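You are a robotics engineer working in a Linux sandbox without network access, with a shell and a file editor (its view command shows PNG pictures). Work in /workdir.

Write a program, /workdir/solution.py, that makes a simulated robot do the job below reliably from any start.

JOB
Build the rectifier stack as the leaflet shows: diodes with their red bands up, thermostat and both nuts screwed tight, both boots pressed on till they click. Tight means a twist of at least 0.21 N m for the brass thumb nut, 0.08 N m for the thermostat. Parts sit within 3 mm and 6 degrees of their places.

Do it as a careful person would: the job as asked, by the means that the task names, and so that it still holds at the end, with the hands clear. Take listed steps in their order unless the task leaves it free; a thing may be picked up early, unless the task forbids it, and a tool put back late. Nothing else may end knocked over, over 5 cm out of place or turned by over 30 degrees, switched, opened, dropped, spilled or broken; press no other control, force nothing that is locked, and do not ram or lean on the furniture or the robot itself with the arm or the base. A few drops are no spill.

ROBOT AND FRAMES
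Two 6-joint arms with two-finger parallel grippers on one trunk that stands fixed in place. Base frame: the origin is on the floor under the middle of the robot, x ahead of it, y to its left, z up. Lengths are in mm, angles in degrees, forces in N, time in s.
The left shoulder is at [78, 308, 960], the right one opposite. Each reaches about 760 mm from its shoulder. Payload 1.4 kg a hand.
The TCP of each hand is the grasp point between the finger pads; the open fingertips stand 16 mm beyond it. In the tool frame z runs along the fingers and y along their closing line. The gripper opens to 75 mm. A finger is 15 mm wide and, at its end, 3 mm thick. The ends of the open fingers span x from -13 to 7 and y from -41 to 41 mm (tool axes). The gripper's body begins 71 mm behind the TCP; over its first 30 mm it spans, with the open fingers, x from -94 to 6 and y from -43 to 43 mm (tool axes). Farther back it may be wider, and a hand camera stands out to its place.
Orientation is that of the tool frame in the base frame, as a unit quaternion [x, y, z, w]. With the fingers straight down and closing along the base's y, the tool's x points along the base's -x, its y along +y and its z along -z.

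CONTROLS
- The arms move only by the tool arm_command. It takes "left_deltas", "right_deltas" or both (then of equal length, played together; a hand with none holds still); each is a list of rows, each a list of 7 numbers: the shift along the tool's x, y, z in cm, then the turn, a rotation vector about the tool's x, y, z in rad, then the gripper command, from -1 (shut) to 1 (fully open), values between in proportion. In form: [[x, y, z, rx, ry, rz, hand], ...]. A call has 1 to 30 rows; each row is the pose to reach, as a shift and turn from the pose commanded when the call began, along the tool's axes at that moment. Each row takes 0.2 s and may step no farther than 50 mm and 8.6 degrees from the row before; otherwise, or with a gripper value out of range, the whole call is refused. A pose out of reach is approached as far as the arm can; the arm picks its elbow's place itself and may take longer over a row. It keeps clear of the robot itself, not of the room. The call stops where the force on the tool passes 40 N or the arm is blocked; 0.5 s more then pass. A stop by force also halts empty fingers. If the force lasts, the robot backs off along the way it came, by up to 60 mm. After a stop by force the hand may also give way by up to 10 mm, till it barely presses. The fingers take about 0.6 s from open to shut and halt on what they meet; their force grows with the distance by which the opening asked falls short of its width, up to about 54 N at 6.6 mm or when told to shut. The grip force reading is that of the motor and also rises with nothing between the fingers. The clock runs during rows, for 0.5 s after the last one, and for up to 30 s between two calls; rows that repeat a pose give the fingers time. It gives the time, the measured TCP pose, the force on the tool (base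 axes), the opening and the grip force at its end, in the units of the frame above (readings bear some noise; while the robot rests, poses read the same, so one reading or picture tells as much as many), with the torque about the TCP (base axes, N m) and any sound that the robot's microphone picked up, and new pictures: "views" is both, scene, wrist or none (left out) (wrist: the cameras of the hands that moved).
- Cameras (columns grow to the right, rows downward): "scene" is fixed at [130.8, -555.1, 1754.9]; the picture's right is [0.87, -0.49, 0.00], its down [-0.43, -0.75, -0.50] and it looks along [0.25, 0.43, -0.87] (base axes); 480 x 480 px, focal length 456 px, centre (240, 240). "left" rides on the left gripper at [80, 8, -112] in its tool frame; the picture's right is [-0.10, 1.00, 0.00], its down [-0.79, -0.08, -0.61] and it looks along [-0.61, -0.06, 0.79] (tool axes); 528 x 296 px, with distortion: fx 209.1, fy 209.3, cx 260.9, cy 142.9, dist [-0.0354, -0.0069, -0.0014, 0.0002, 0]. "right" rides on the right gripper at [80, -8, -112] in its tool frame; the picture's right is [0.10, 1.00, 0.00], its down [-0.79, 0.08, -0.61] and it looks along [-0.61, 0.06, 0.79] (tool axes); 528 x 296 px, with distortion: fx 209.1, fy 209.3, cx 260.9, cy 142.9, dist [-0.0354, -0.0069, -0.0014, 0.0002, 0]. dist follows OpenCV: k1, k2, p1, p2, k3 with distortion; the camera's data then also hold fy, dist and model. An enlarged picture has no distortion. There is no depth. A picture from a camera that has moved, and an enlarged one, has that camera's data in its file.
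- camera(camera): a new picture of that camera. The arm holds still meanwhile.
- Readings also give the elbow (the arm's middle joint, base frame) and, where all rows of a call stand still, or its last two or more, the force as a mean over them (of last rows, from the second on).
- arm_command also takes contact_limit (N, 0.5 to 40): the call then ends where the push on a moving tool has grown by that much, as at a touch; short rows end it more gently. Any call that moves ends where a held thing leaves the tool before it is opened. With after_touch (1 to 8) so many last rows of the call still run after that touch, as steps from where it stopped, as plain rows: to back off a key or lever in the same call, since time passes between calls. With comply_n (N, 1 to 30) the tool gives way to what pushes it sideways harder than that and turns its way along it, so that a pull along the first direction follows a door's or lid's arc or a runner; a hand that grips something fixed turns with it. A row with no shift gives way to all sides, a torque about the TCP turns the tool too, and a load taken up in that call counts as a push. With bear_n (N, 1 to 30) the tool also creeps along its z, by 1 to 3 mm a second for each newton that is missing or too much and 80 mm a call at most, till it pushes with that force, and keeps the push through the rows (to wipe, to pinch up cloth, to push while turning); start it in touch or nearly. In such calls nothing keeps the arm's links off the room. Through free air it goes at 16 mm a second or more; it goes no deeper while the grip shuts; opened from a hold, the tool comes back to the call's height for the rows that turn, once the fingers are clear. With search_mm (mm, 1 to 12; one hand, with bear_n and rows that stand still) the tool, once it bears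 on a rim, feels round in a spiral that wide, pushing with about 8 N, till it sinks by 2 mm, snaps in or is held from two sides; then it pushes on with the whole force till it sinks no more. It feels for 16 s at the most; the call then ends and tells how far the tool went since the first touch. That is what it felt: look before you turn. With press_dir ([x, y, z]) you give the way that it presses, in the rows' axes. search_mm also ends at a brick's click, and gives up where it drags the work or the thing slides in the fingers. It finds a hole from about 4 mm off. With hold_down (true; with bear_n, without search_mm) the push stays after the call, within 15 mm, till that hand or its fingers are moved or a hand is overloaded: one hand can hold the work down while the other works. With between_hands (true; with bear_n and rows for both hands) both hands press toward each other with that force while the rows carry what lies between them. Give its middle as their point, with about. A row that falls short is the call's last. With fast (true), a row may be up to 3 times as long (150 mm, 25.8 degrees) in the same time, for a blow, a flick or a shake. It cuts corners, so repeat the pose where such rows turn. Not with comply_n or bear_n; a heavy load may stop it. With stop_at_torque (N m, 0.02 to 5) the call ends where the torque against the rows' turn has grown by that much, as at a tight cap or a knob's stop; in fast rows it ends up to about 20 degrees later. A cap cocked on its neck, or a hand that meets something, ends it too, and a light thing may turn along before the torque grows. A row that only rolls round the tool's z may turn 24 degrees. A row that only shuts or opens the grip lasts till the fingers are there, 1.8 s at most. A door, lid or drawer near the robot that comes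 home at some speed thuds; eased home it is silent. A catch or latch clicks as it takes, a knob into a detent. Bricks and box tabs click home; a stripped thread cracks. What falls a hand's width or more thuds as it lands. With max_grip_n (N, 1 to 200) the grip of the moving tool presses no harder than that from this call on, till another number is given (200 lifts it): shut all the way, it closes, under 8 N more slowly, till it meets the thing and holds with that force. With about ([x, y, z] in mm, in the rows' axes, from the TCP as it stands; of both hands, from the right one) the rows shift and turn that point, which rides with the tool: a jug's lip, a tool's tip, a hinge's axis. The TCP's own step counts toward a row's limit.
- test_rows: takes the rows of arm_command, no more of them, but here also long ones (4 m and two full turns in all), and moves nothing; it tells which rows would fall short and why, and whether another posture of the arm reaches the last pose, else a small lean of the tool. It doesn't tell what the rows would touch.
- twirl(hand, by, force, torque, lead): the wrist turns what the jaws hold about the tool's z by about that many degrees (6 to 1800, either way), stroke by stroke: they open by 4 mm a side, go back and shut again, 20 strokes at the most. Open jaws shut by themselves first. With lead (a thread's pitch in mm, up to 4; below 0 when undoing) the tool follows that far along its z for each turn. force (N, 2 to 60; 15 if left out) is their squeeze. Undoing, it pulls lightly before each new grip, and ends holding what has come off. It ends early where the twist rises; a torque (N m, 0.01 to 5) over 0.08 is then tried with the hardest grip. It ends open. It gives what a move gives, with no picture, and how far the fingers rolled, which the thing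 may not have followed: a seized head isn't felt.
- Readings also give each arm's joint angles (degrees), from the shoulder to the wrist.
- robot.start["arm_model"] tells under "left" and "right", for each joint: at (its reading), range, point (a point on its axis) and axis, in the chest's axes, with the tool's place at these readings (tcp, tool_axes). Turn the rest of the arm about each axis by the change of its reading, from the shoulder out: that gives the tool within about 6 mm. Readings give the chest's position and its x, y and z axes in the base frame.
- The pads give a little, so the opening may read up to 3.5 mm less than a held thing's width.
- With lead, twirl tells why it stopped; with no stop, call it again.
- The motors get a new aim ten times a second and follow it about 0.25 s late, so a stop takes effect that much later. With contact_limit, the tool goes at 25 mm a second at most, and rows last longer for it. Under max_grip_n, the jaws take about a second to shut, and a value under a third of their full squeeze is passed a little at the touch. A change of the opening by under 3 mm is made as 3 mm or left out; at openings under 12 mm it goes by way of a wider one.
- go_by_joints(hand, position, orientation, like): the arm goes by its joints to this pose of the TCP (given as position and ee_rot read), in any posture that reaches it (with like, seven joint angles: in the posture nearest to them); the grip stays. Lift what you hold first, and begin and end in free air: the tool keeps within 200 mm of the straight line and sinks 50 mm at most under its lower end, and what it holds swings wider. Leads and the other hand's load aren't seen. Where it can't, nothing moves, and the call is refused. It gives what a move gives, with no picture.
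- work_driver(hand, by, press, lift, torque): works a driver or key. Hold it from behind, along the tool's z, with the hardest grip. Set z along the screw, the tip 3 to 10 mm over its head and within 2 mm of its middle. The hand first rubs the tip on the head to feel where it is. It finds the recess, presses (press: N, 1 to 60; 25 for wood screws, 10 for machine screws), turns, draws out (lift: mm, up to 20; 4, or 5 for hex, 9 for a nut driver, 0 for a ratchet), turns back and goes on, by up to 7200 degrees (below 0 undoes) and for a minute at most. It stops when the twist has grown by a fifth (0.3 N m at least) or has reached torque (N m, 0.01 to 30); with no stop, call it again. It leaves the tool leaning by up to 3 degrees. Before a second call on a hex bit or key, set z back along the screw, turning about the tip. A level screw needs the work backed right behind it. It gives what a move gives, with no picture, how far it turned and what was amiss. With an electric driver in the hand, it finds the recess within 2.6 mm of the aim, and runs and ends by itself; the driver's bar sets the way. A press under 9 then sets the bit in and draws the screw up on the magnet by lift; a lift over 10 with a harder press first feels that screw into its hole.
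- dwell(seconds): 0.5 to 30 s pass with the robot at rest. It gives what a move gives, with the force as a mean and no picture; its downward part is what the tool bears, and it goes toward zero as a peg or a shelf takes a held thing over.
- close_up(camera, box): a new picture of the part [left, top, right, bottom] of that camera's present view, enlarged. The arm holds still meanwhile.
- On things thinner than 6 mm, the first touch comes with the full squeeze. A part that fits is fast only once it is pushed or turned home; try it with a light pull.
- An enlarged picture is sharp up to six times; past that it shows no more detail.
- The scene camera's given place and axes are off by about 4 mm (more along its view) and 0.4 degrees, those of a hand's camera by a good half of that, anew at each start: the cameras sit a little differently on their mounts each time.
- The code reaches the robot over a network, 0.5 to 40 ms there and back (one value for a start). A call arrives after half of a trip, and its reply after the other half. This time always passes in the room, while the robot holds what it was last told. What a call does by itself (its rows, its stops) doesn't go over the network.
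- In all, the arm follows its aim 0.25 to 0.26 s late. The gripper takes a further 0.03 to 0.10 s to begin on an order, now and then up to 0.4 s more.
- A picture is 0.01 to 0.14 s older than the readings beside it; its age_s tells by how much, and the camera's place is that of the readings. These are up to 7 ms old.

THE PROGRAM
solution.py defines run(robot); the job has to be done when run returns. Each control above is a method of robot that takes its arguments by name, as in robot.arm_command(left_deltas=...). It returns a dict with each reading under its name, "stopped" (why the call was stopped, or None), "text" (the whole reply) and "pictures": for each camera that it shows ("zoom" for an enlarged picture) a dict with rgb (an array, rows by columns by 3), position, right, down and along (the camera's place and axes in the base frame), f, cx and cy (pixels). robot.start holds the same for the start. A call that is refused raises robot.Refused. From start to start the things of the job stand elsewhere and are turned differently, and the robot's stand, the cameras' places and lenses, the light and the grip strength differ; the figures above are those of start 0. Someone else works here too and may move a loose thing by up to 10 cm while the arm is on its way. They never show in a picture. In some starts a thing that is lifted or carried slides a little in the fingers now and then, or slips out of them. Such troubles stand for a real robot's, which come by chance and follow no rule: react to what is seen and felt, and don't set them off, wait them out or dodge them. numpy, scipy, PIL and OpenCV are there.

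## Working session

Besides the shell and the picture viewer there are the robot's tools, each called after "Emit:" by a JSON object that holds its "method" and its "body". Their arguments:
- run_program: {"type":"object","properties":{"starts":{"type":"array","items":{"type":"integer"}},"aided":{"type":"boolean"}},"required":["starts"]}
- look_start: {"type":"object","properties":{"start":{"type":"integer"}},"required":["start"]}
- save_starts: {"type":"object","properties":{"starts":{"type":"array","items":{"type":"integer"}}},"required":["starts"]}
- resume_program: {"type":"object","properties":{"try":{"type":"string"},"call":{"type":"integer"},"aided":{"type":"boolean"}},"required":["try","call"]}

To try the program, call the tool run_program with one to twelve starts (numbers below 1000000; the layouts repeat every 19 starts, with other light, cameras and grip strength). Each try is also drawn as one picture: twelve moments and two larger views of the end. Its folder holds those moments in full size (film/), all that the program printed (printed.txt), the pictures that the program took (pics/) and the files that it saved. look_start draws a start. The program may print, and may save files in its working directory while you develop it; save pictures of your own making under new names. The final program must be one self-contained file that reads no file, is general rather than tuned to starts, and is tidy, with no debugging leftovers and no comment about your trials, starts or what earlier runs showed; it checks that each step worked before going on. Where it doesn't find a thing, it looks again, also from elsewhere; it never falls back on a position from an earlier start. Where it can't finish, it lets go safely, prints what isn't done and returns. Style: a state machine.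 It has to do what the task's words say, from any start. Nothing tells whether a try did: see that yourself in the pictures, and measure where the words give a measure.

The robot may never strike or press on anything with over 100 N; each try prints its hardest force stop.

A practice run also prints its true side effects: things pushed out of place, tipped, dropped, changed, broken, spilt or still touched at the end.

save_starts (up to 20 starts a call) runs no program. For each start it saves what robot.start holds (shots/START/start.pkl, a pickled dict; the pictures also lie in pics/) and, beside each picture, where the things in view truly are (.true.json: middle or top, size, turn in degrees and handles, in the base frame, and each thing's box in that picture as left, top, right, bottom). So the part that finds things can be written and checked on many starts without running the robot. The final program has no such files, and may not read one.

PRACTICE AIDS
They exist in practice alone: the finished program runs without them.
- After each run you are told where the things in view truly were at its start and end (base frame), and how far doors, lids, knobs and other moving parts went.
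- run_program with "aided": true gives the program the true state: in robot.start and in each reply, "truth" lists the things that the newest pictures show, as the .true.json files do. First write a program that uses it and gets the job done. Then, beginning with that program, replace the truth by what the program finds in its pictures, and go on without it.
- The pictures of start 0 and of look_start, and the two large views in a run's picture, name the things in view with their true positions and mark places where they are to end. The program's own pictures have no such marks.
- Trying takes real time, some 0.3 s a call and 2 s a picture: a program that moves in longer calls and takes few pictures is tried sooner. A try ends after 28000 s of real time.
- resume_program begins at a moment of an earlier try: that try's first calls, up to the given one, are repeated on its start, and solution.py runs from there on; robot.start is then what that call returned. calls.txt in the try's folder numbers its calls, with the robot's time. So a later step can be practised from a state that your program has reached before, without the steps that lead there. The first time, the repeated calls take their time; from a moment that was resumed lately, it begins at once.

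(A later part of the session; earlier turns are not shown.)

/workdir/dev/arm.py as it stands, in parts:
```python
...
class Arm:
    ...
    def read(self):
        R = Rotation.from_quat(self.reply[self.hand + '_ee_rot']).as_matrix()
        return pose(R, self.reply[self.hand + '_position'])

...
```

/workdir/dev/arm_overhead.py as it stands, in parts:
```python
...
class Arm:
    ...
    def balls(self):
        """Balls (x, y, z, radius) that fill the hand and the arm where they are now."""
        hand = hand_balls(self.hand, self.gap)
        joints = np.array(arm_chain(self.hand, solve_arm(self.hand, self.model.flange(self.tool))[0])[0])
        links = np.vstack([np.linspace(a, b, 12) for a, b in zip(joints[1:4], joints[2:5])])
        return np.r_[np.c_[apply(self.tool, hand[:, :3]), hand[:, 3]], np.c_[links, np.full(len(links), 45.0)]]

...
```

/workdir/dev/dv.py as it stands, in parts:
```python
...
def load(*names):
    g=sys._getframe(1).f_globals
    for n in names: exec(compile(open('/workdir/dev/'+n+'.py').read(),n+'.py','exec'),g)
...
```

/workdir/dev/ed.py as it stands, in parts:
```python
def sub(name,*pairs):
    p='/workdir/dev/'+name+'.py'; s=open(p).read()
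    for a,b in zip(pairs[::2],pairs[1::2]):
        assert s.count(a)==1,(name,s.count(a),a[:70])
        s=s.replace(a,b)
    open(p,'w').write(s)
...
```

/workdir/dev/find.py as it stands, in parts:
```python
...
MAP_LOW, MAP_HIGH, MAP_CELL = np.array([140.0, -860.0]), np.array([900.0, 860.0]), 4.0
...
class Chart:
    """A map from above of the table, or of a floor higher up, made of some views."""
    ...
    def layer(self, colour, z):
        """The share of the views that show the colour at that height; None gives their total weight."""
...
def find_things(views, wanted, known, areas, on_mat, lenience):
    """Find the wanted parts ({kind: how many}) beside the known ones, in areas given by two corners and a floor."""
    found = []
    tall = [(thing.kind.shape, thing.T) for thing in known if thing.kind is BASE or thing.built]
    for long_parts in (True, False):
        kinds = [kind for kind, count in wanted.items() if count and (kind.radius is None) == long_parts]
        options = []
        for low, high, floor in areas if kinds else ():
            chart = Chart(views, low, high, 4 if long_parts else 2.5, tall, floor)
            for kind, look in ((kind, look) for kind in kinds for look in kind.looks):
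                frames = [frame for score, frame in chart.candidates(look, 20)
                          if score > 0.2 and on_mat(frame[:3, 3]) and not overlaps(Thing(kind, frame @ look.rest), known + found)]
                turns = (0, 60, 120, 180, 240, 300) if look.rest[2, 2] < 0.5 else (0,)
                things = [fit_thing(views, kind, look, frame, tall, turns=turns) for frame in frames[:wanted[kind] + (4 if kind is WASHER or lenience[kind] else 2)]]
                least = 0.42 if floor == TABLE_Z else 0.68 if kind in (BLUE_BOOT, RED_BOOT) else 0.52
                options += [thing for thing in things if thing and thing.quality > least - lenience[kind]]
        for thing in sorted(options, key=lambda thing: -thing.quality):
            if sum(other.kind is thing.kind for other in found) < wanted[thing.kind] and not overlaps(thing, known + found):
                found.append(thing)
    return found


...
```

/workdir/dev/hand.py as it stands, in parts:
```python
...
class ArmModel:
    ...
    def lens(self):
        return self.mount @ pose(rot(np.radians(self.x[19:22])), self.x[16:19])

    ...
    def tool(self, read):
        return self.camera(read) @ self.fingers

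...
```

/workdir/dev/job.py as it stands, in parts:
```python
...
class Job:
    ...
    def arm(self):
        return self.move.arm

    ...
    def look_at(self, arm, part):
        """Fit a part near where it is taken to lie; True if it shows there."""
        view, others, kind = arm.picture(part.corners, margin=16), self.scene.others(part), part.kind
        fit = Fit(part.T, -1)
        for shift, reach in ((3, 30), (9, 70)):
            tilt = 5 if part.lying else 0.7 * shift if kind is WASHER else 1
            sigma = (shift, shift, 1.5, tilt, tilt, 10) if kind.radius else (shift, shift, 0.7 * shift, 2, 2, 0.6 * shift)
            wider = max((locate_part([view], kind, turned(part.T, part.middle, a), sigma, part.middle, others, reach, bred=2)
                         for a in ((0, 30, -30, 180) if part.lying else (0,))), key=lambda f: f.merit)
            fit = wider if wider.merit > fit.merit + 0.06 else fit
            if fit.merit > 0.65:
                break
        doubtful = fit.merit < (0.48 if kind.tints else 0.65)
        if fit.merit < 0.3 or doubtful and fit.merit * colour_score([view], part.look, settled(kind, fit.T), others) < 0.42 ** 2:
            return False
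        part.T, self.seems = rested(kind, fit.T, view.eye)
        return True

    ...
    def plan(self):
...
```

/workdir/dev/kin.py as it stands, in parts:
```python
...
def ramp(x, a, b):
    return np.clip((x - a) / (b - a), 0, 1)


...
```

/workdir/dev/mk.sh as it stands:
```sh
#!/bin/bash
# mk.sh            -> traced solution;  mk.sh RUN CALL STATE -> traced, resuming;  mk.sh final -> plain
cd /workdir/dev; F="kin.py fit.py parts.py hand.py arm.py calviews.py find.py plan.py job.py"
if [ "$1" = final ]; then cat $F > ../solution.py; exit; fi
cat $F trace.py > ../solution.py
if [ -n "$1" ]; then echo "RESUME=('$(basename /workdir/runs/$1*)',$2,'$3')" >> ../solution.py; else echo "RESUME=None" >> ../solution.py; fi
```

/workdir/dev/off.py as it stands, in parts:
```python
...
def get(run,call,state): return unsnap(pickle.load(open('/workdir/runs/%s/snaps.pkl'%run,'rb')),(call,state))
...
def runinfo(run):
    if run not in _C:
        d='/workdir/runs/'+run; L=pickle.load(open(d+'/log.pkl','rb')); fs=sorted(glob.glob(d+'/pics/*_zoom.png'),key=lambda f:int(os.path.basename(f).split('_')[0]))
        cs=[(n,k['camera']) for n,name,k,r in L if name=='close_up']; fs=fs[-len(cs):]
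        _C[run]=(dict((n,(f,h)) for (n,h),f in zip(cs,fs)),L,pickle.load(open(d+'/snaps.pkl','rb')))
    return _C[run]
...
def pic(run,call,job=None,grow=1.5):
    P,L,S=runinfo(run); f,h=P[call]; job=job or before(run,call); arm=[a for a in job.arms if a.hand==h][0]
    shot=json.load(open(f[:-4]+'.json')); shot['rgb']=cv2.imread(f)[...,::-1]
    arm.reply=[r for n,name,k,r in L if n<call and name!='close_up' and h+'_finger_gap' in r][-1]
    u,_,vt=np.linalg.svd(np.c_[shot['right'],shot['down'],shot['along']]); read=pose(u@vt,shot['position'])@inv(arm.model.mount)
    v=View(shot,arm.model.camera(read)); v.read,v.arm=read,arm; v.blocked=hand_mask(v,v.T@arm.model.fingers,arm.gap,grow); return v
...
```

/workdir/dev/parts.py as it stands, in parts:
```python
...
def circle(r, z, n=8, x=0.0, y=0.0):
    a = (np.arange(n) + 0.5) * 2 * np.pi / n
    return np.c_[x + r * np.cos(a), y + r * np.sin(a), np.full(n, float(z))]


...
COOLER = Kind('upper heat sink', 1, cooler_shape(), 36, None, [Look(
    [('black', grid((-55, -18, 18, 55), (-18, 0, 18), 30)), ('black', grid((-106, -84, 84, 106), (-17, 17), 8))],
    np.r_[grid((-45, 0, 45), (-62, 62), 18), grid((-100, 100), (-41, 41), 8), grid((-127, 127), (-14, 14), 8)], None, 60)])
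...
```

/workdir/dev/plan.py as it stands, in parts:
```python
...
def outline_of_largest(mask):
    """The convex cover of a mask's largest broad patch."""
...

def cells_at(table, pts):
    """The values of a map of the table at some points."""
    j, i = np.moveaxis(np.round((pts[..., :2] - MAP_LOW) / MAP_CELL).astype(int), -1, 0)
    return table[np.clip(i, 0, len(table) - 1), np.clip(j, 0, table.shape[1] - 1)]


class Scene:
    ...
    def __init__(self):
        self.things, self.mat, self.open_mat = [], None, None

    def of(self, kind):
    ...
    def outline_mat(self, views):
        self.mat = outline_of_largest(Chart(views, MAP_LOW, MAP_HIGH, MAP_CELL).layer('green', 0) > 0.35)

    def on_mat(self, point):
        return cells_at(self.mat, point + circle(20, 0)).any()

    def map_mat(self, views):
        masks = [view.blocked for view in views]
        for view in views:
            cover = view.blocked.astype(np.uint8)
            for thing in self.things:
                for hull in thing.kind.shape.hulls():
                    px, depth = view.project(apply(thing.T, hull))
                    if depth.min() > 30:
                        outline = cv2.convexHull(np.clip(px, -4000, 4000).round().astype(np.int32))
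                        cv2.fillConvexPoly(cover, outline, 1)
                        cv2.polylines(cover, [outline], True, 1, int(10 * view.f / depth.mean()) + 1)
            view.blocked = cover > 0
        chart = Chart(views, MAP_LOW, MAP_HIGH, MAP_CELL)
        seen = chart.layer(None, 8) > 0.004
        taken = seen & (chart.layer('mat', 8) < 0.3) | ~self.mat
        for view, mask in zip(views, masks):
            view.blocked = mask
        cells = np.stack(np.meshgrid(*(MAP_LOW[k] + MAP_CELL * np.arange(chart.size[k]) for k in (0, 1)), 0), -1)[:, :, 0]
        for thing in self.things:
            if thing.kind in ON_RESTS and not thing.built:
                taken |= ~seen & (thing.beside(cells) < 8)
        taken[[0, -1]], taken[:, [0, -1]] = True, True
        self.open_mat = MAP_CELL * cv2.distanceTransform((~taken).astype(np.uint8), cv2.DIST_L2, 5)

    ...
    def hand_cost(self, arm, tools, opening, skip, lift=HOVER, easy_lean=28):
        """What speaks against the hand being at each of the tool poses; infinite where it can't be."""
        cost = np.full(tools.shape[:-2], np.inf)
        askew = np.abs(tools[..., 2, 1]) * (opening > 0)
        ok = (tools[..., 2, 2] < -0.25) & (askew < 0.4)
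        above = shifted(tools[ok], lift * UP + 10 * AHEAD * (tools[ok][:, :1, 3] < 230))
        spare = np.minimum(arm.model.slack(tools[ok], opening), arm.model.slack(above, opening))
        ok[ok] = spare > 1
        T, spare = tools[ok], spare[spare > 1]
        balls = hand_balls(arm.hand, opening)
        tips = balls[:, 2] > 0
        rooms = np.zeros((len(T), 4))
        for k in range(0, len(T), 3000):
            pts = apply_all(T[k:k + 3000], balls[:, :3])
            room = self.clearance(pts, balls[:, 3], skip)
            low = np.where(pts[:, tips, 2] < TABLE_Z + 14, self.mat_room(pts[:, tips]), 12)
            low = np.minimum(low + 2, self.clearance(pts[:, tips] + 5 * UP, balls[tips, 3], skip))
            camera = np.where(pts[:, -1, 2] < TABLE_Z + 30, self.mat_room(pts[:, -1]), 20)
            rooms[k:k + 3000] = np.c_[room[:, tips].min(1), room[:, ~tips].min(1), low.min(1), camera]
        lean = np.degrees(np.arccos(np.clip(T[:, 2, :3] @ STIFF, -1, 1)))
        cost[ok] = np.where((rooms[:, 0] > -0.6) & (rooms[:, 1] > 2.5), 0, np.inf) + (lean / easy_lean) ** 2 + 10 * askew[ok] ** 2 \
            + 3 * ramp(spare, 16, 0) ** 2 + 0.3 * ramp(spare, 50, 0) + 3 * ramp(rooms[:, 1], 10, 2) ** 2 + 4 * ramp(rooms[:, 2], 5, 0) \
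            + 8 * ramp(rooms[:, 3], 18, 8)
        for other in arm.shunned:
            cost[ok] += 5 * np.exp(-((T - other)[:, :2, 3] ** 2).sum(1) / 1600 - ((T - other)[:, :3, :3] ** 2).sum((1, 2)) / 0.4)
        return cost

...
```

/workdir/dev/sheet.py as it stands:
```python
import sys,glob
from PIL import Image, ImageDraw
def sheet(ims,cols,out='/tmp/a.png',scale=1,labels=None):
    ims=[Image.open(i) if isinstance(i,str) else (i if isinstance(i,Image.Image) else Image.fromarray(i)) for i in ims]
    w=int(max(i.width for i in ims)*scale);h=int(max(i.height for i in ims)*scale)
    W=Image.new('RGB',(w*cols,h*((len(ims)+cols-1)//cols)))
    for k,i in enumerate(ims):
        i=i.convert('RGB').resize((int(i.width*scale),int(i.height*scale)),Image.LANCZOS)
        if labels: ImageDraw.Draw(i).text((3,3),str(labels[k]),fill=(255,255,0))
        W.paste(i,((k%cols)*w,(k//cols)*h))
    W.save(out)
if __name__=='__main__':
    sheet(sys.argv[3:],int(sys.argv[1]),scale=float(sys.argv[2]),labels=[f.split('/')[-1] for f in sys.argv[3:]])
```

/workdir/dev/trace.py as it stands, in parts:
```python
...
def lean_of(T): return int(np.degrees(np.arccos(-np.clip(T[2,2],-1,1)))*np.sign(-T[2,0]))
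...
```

```bash
cd /workdir/dev; cat ed.py; cat hand.py | head -80; grep -n "WASHER = " -A6 parts.py; grep -n "class Look" -A14 parts.py
```

```text
def sub(name,*pairs):
    p='/workdir/dev/'+name+'.py'; s=open(p).read()
    for a,b in zip(pairs[::2],pairs[1::2]):
        assert s.count(a)==1,(name,s.count(a),a[:70])
        s=s.replace(a,b)
    open(p,'w').write(s)
def between(name,a,b,new):
    p='/workdir/dev/'+name+'.py'; s=open(p).read(); assert s.count(a)==1,(name,s.count(a),a); i=s.index(a); j=s.index(b,i+1) if b else len(s)
    open(p,'w').write(s[:i]+new+s[j:])

# ---------------------------------------------------------------- the hand

FULL_GAP = 75.0
SWAYING_ELBOW, EASY_ELBOW, STRETCHED_ELBOW = np.radians([62, 35, 24])
PLATFORM = Shape().block(-400, 160, -445, 445, 795, 865)
DECK = Shape().block(-400, 150, -435, 435, 795, 860)


def camera_mount(hand):
    """The pose that the hand's camera is built to have in the tool frame."""
    s = SIDE[hand]
    along = unit([-0.609, -0.0596 * s, 0.7908])
    right = unit(np.cross([-0.787, -0.0772 * s, -0.612], along))
    return pose(np.c_[right, np.cross(along, right), along], (79.6, 7.85 * s, -111.7 + 0.5 * s))


def hand_hulls(gap):
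    """Convex pieces of the gripper (tool frame) for an opening."""
    profile = ((16.0, -5.5, 2.5), (-13.0, -34.0, 8.0), (-36.0, -56.0, 18.0), (-58.0, -78.0, 27.0))
    hulls = []
    for s in (-1, 1):
        cuts = [[(x, s * (gap / 2 + y), z) for x in (7.0, back) for y in (0, thick)] for z, back, thick in profile]
        hulls += [a + b for a, b in zip(cuts, cuts[1:])]
        hulls.append([(x, s * (gap / 2 + y), z) for x in (7, -94) for y in (-50, 27) for z in (-57, -72)])
    hulls.append([(x, y, z) for x in (7, -94) for y in (-48, 48) for z in (-68, -102)])
    return [np.array(h, float) for h in hulls]


def hand_balls(hand, gap):
    """Balls (x, y, z, radius; tool frame) that fill the fingers, the gripper, its camera and the wrist."""
    balls = []
    for s in (-1, 1):
        for z, r in ((14.5, 1.5), (11, 1.8), (7, 2.1), (2, 2.5), (-4, 3.1), (-11, 3.8), (-20, 5.4), (-32, 8), (-48, 11.5)):
            front, back = 6.5 - r, z - 21.5 + 1.4 * r
            for x in np.linspace(back, front, int(np.ceil((front - back) / (3.5 * r))) + 1):
                balls.append((x, s * (gap / 2 + r), z, r))
        balls += [(x, s * (gap / 2 + 17), -64, 10) for x in (-3, -25, -47, -69, -85)]
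    balls += [(x, y, -86, 20) for x in (-14, -44, -74) for y in (-26, 0, 26)]
    balls += [(-44, 0, -125, 34), (-44, 0, -172, 48)]
    balls += [(x, 8 * SIDE[hand], -116, r) for x, r in ((10, 7), (32, 7), (54, 7), (83, 16))]
    return np.array(balls, float)


def body_room(read, opening):
    """How much nearer to its own platform the robot would let the hand come, at poses as the motors read them."""
    half = opening / 2
    balls = np.array([(x, y, z, 17) for x in (-73, -4) for y in (-half - 28, half + 28) for z in (-46, -64)]
                     + [(-78, y, -88, 17) for y in (-26, 26)]
                     + [(85, 0, -126, 24), (-44, 0, -188, 32), (0, -half - 5, 16, 16), (0, half + 5, 16, 16)])
    return (PLATFORM.distance(apply_all(read, balls[:, :3])) - balls[:, 3]).min(-1)


def hand_mask(view, tool, gap, grow):
    """The pixels that the gripper hides; `tool` is its pose in the view's frame."""
    mask = np.zeros((view.height, view.width), np.uint8)
    for hull in hand_hulls(gap):
        px = view.project(apply(tool, hull))[0]
        cv2.fillConvexPoly(mask, cv2.convexHull(np.clip(px, -4000, 4000).round().astype(np.int32)), 1)
    k = 2 * int(np.ceil(grow * view.f / 140)) + 1
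    return cv2.dilate(mask, cv2.getStructuringElement(cv2.MORPH_ELLIPSE, (k, k))) > 0


# ------------------------------------------------------------- calibration


class ArmModel:
    """Where the camera and the fingers truly are for a pose that the motors read.

    The unknowns are six joint offsets, the sag of four joints under their load,
    the pose of the arm's foot and the pose of the camera on its mount.
    """

    USUAL = np.r_[np.zeros(6), 0.04, 0.05, 0.35, 0.8, 0, 0, 0, 0, -0.9, 0, np.zeros(6)]
    DOUBT = np.r_[0.8, 0.8, 0.8, 2.2, 2, 2.2, 0.05, 0.2, 0.4, 0.3, 5, 4, 4, 0.5, 0.7, 0.5, 2.5, 2.5, 3, 0.25, 0.25, 0.25]
    MASSES = np.array([0.0, 1.4, 1.0, 0.47, 0.4, 0.9])
    least_elbow = EASY_ELBOW

    def __init__(self, hand):
        self.hand = hand
154:WASHER = Kind('washer', 2, tube_shape(12, 3, 5.1, 0), 3, 12,
155-              flat_looks([('steel', circle(8.5, 3))], circle(19, 3, 12), REST_Z, 1, 2, 2), ('steel',))
156-NUT = Kind('nut', 2, nut_shape(), 14, 14.5, [Look([('brass', circle(9.5, 14))], circle(24, 14, 12))], ('brass',))
157-THERMOSTAT = Kind('thermostat', 1, thermostat_shape(), 20, 11, [
158-    Look([('orange', grid((2, 7), (-6, 0, 6), 14))], circle(24, 10, 12), on_side(11, 20), 12, 6),
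159-    Look([('orange', circle(7, 18))], circle(21, 18, 12))], ('orange', 'copper'))
160-WASHER_REST = Kind('washer rest', 1, rest_shape(), REST_Z, None, [])
89:class Look:
90-    """How a part shows from above in one way of lying: coloured marks, and a halo of the ground's colour round them."""
91-
92-    def __init__(self, marks, halo, rest=None, turns=1, tilt=1.0, lift=1.5, ground='green'):
93-        self.marks, self.halo, self.ground = marks, np.asarray(halo, float), ground
94-        self.rest = np.eye(4) if rest is None else rest
95-        self.turns, self.tilt, self.lift = turns, tilt, lift
96-
97-
98-class Kind:
99-    """A sort of part. Long parts have no radius; round ones have tints, the colours that they show from any side."""
100-
101-    def __init__(self, name, count, shape, height, radius, looks, tints=()):
102-        self.name, self.count, self.shape, self.height, self.radius = name, count, shape, height, radius
103-        self.looks, self.tints = looks, tints
```

```bash
cd /workdir/dev; cat > /tmp/e.py <<'EOF'
exec(open('/workdir/dev/ed.py').read())
sub('plan',
"""        self.things, self.mat, self.open_mat = [], None, None
""","""        self.things, self.off_mat, self.open_mat = [], None, None
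""",
"""        self.mat = outline_of_largest(Chart(views, MAP_LOW, MAP_HIGH, MAP_CELL).layer('green', 0) > 0.35)

    def on_mat(self, point):
        return cells_at(self.mat, point + circle(20, 0)).any()
""","""        mat = outline_of_largest(Chart(views, MAP_LOW, MAP_HIGH, MAP_CELL).layer('green', 0) > 0.35)
        self.off_mat = distances(mat) - distances(~mat)

    def on_mat(self, point):
        return cells_at(self.off_mat, point) < 20
""",
"taken = seen & (chart.layer('mat', 8) < 0.3) | ~self.mat","taken = seen & (chart.layer('mat', 8) < 0.3) | (self.off_mat > 0)",
"self.open_mat = MAP_CELL * cv2.distanceTransform((~taken).astype(np.uint8), cv2.DIST_L2, 5)","self.open_mat = distances(taken)",
'''def cells_at(table, pts):''','''def distances(mask):
    """How far each cell of a map of the table is from the nearest marked one."""
    return MAP_CELL * cv2.distanceTransform((~mask).astype(np.uint8), cv2.DIST_L2, 5)


def cells_at(table, pts):''',
"rooms = np.zeros((len(T), 4))","rooms = np.zeros((len(T), 5))",
"""            rooms[k:k + 3000] = np.c_[room[:, tips].min(1), room[:, ~tips].min(1), low.min(1), camera]
""","""            overhang = np.where(pts[..., 0] > 300, cells_at(self.off_mat, pts) + balls[:, 3], -99)
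            rooms[k:k + 3000] = np.c_[room[:, tips].min(1), room[:, ~tips].min(1), low.min(1), camera, -overhang.max(1)]
""",
"            + 8 * ramp(rooms[:, 3], 18, 8)\n","            + 8 * ramp(rooms[:, 3], 18, 8) + 8 * ramp(rooms[:, 4], 5, -35)\n")
sub('find',"key=lambda thing: -thing.quality):","key=lambda thing: -thing.quality - 0.1 * thing.on_rib):")
sub('job',"doubtful = fit.merit < (0.48 if kind.tints else 0.65)","doubtful = fit.merit < (0.48 if kind.tints else 0.53 if kind is COOLER else 0.65)")
EOF
python3 /tmp/e.py; grep -n "\.mat\b" *.py | grep -v "^x\|^t[0-9_]" ; cat t_plan.py | head -40; cat off.py | head -40; ls /workdir/runs 2>/dev/null | tail -3; ls -d /workdir/*/ | head -20
```

```text
from data import *
import time
load('kin','fit','parts','hand','arm','find','plan')
S=pickle.load(open('states.pkl','rb')); K={k.name:k for k in LOOSE_KINDS+(BASE,)}
def world(s):
    sc=Scene(); sc.things=[Thing(K[n],T) for n,T in S[s]['things']]; sc.open_mat=S[s]['mat']; sc.add_washer_rest(); arms=[]
    for h in SIDE:
        a=Dummy(); a.hand=h; a.shunned=[]; a.side=SIDE[h]; a.model=ArmModel(h); a.model.x=S[s]['x'][h]; a.model.fingers=S[s]['fingers'][h]@pose(None,(-.9,0,2.3)); arms.append(a)
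    return sc,arms
def lean(T): return np.degrees(np.arccos(-np.clip(T[2,2],-1,1)))*np.sign(-T[2,0])
def dry(sc,arms):
    out=[]
    for k in range(10):
        pull,way,block=plan_tow(sc,arms)
        if pull is None: break
        for t in block:
            m=plan_move(sc,arms,t,None,keep_clear=[Thing(BASE,T) for T in way])
            out.append('clear '+t.kind.name[:4]+('' if m else 'FAIL'))
            if m: t.T=settled(t.kind,m.target)
        sc.base.T=towed(sc.base.T,*pull)[-1]; out.append('tow%+d%s'%(pull[0],pull[1][:2].astype(int).tolist()))
    out.append('at %s %d c%.0f'%(sc.base.T[:2,3].astype(int).tolist(),np.degrees(np.arctan2(*sc.base.T[1::-1,0])),site_cost(sc.base.T,far_approaches(sc,arms))))
    for kind,place in STEPS:
        c=[t for t in sc.of(kind) if not t.built]
        if not c: out.append(kind.name+':missing'); continue
        goal=sc.base.T@place; t=min(c,key=lambda t:np.linalg.norm(t.T[:2,3]-goal[:2,3])); o=''
        for k in range(6):
            m=plan_move(sc,arms,t,goal,entry_rise(kind,place)+14)
            if m is None: o+='FAIL(r%d)'%min(np.linalg.norm(t.middle[:2]-arm_base(h)[:2]) for h in SIDE); break
            o+='%s%s%d%s '%(m.purpose[0],m.arm.hand[0].upper(),lean(m.tool),'' if m.grip.width in(54,50,2*kind.shape.drums[0][2] if kind.radius else 0) else 'w%d'%m.grip.width); t.T=settled(kind,m.target)
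            if m.purpose=='build': break
        if o.count(' ')>1 or 'FAIL' in o or m.cost>6: out.append('%s:%s'%(''.join(w[:3] for w in kind.name.split()),o.strip()))
        t.T=goal; t.built=True
    return out
if __name__=='__main__':
  for s in map(int,sys.argv[1:]):
    sc,arms=world(s); t0=time.process_time(); print(s,' | '.join(dry(sc,arms)),'%.0fs'%(time.process_time()-t0),flush=True)
# offline helpers: job=get('026_start5',335,'INSPECT')
import sys; sys.path.insert(0,"/workdir/dev"); from dv import *
os.chdir('/tmp'); sys.path.insert(0,'/workdir/dev')
exec(compile(''.join(open('/workdir/dev/%s.py'%n).read() for n in 'kin fit parts hand arm calviews find plan job trace'.split()),'sol','exec'),globals())
ROBOT=None
def get(run,call,state): return unsnap(pickle.load(open('/workdir/runs/%s/snaps.pkl'%run,'rb')),(call,state))
_C={}
def runinfo(run):
    if run not in _C:
        d='/workdir/runs/'+run; L=pickle.load(open(d+'/log.pkl','rb')); fs=sorted(glob.glob(d+'/pics/*_zoom.png'),key=lambda f:int(os.path.basename(f).split('_')[0]))
        cs=[(n,k['camera']) for n,name,k,r in L if name=='close_up']; fs=fs[-len(cs):]
        _C[run]=(dict((n,(f,h)) for (n,h),f in zip(cs,fs)),L,pickle.load(open(d+'/snaps.pkl','rb')))
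    return _C[run]
def before(run,call):
    S=runinfo(run)[2]; ks=[k for k in S if k[0]!='mat' and k[0]<call]; return unsnap(S,ks[-1])
def pic(run,call,job=None,grow=1.5):
    P,L,S=runinfo(run); f,h=P[call]; job=job or before(run,call); arm=[a for a in job.arms if a.hand==h][0]
    shot=json.load(open(f[:-4]+'.json')); shot['rgb']=cv2.imread(f)[...,::-1]
    arm.reply=[r for n,name,k,r in L if n<call and name!='close_up' and h+'_finger_gap' in r][-1]
    u,_,vt=np.linalg.svd(np.c_[shot['right'],shot['down'],shot['along']]); read=pose(u@vt,shot['position'])@inv(arm.model.mount)
    v=View(shot,arm.model.camera(read)); v.read,v.arm=read,arm; v.blocked=hand_mask(v,v.T@arm.model.fingers,arm.gap,grow); return v
def show(items,cols=2,scale=.62):
    fs=[]
    for i,(v,shape,T,*o) in enumerate(items): overlay([v],shape,T,o[0] if o else (),'/tmp/s%d.jpg'%i); fs.append('/tmp/s%d.jpg'%i)
    os.system('python3 /workdir/dev/sheet.py %d %f %s'%(cols,scale,' '.join(fs)))
048_start185
048_start186
048_start187
/workdir/dev/
/workdir/pics/
/workdir/runs/
/workdir/shots/
/workdir/start0/
```

```bash
cd /workdir/dev; cat /tmp/b4.py; cat trace.py | sed -n 1,60p; python3 - <<'EOF'
import pickle
S=pickle.load(open('/workdir/runs/048_start178/snaps.pkl','rb'))
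print([k for k in S if k[0]!='mat' and 625<k[0]<660])
EOF
```

```text
exec(open('/workdir/dev/off.py').read())
import time
for d in sorted(sum((glob.glob('/workdir/runs/'+g) for g in sys.argv[1:]),[])):
    if d.endswith('.link') or not os.path.exists(d+'/log.pkl'): continue
    run=os.path.basename(d); P,L,S=runinfo(run)
    k=[k for k in S if k[1]=='SURVEY'][0]
    job=get(run,*k); after=unsnap(S,[q for q in S if q[1]=='SITE_BASE'][0])
    R={m:r for m,name,kk,r in L}
    V=[pic(run,n,job,4) for n in sorted(P) if n<k[0] and R[n-1].get(P[n][1]+'_finger_gap',0)<10]
    job.views=V; job.sweeps=1; t=time.time(); job.survey()
    out=[]
    for th in job.scene.loose:
        o=min(after.scene.of(th.kind),key=lambda o:apart(o.T,th.T)[0],default=None)
        new=o is None or np.linalg.norm(o.middle-th.middle)>6
        if new or th.kind is WASHER or th.quality<0.52: out.append('%s%s %.2f(%s)'%(th.kind.name,short(th.T),th.quality,'NEW' if new else '%.2f'%o.quality))
    print(run[4:],'; '.join(out),'MISSING',[k.name for k in LOOSE_KINDS if len(job.scene.of(k))<k.count],'%.0fs'%(time.time()-t),flush=True)
    _C.clear()

import pickle, time, io, os, sys, traceback
G=globals(); OUT=open('trace.txt','w'); SNAPS={}; CALLS=[0]
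def fmt(v):
    if isinstance(v,(np.ndarray,list,tuple)): return '['+' '.join(fmt(x) for x in v)+']'
    if isinstance(v,(float,np.floating)): return ('%.2f' if abs(v)<1 else '%.1f')%v
    return str(v)
def TR(*x): OUT.write(' '.join(map(fmt,x))+'\n'); OUT.flush()
def extra(r):
    t=r['text']
    if 'chest axes' not in t: return ''
    m=' SHORT'+t[t.index('out of reach')+44:].split('\n')[0][:110] if 'out of reach' in t else ''
    t=t[t.index('chest axes'):]; return m+'|'.join(l for l in t[t.index(']]')+2:].split('\n') if l and not l.startswith('stops so far'))[:200]
class Logged:
    def __init__(s,r): s._r=r; s.start=r.start; s.Refused=r.Refused; s.log=[]
    def __getattr__(s,n):
        f=getattr(s._r,n)
        def g(**k):
            try: r=f(**k)
            except s.Refused as e: TR('   REFUSED',n,str(e)[:200]); raise
            CALLS[0]+=1; s.log.append((CALLS[0],n,k,{a:b for a,b in r.items() if a!='pictures'})); return r
        return g
NAMED={id(v):k for k,v in list(G.items()) if isinstance(v,(Kind,Grip)) or isinstance(v,type) and v.__module__==Kind.__module__}
for _k,_gs in GRIPS.items():
    for _i,_g in enumerate(_gs): NAMED[id(_g)]='GRIPS[%s][%d]'%(NAMED[id(_k)],_i)
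class PK(pickle.Pickler):
    def persistent_id(s,o): return 'ROBOT' if isinstance(o,Logged) else NAMED.get(id(o))
class UPK(pickle.Unpickler):
    def persistent_load(s,n): return eval(n,G)
def snap(job):
    b=io.BytesIO(); v,job.views=job.views,[]; m=job.scene.open_mat
    if m is not None: job.scene.open_mat=SNAPS.setdefault(('mat',id(m)),m) is m and id(m)
    keep=[(a,a.reply,a.lens) for a in job.arms]
    for a in job.arms: a.reply={k:x for k,x in a.reply.items() if k!='pictures'}; a.lens=dict(a.lens,rgb=None)
    PK(b).dump(job); job.views=v; job.scene.open_mat=m
    for a,r,l in keep: a.reply,a.lens=r,l
    return b.getvalue()
def unsnap(S,key):
    job=UPK(io.BytesIO(S[key])).load()
    if job.scene.open_mat is not None: job.scene.open_mat=S[('mat',job.scene.open_mat)]
    for a in job.arms: a.lens['rgb']=np.zeros((296,528,3),'u1'); a.shunned=getattr(a,'shunned',[])
    return job
def short(T): return T[:3,3].round().astype(int).tolist()
def lean_of(T): return int(np.degrees(np.arccos(-np.clip(T[2,2],-1,1)))*np.sign(-T[2,0]))
_step=Job.step
def step(job,state):
    SNAPS[(CALLS[0],state.name)]=snap(job); t=time.process_time()
    TR(CALLS[0],state.name,job.part.kind.name if job.part and state.name not in('SURVEY','CHOOSE_PART','TOW','SITE_BASE') else '')
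    nxt=_step(job,state); m=job.move
    if state is State.PLAN and nxt is State.INSPECT: TR('   move',m.purpose,m.arm.hand,'lean',lean_of(m.tool),'w',m.grip.width,'cost',m.cost,'from',short(job.part.T),'r',int(reaches(job.part.middle)[m.arm.hand=='right']),'lying'*bool(job.part.lying),'to',short(m.target))
    if state is State.SURVEY: TR('   found',' '.join('%s%s%.2f'%(t.kind.name.replace(' ','')[:6],short(t.T)[:2],t.quality) for t in job.scene.things).replace(', ',','),'MISSING',[k.name for k in LOOSE_KINDS if len(job.scene.of(k))<k.count])
    if state is State.SITE_BASE: TR('   base',short(job.scene.base.T),np.degrees(np.arctan2(*job.scene.base.T[1::-1,0])),job.pull)
    if state is State.SEARCH and job.part: TR('   at',short(job.part.T),'lying'*bool(job.part.lying),job.part.quality)
    if nxt in(State.RECOVER,State.FINISH): TR('   TROUBLE',job.trouble)
    if time.process_time()-t>8: TR('   cpu',time.process_time()-t)
    return nxt
Job.step=step
_seat=Job.look_at_seat
def look_at_seat(job,arm):
    r=_seat(job,arm); f=r[0]; goal=job.goal
[(635, 'VERIFY'), (637, 'CHOOSE_PART'), (637, 'PLAN'), (637, 'INSPECT'), (642, 'GRASP'), (645, 'PLAN'), (645, 'INSPECT'), (648, 'GRASP'), (651, 'SEARCH'), (658, 'PLAN'), (658, 'INSPECT')]
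```

```bash
cd /workdir/dev; cat > /tmp/e.py <<'EOF'
exec(open('/workdir/dev/ed.py').read())
sub('trace',
"    if m is not None: job.scene.open_mat=SNAPS.setdefault(('mat',id(m)),m) is m and id(m)\n",
"    if m is not None: job.scene.open_mat=SNAPS.setdefault(('mat',id(m)),m) is m and id(m)\n    o=job.scene.off_mat\n    if o is not None: job.scene.off_mat=SNAPS.setdefault(('mat',id(o)),o) is o and id(o)\n",
"job.scene.open_mat=m\n","job.scene.open_mat=m; job.scene.off_mat=o\n",
"    for a in job.arms: a.lens['rgb']","    o=getattr(job.scene,'off_mat',0)\n    if o is not None: job.scene.off_mat=S[('mat',o)] if o else np.full((430,190),-99.)\n    for a in job.arms: a.lens['rgb']")
EOF
python3 /tmp/e.py; cat > /tmp/c1.py <<'EOF'
exec(open('/workdir/dev/off.py').read())
run='048_start178'; P,L,S=runinfo(run)
k=[k for k in S if k[1]=='SURVEY'][0]
job=get(run,*k)
R={m:r for m,name,kk,r in L}
V=[pic(run,n,job,4) for n in sorted(P) if n<k[0] and R[n-1].get(P[n][1]+'_finger_gap',0)<10]
job.scene.outline_mat(V); off=job.scene.off_mat
c=Chart(V,MAP_LOW,MAP_HIGH,MAP_CELL); g=c.layer('green',0)
im=np.dstack([g*255,(np.abs(off)<5)*255,(np.abs(off)<5)*255]).astype('u1'); cv2.imwrite('/tmp/a.png',cv2.resize(im.transpose(1,0,2)[::-1,::-1],None,fx=2,fy=2))
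for use in (0,1):
    j=get(run,637,'PLAN')
    if use: j.scene.off_mat=off
    j.plan(); m=j.move; print(m.purpose,m.arm.hand,lean_of(m.tool),m.cost,m.tool[:3,:3].round(2).tolist(),cells_at(off,j.part.middle))
EOF
python3 /tmp/c1.py
```

```text
build right 25 1.326280261664575 [[-0.87, 0.26, 0.41], [0.23, 0.97, -0.11], [-0.42, 0.0, -0.91]] -40.0
build right 25 5.416099292012516 [[-0.91, 0.0, 0.42], [0.0, 1.0, 0.0], [-0.42, 0.0, -0.91]] -40.0
```

View /tmp/a.png

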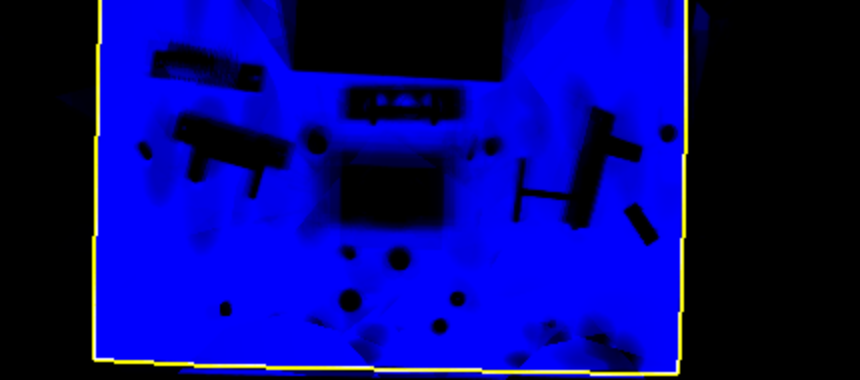

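```bash
cd /workdir/dev; ./mk.sh
```

```text
(no output)
```

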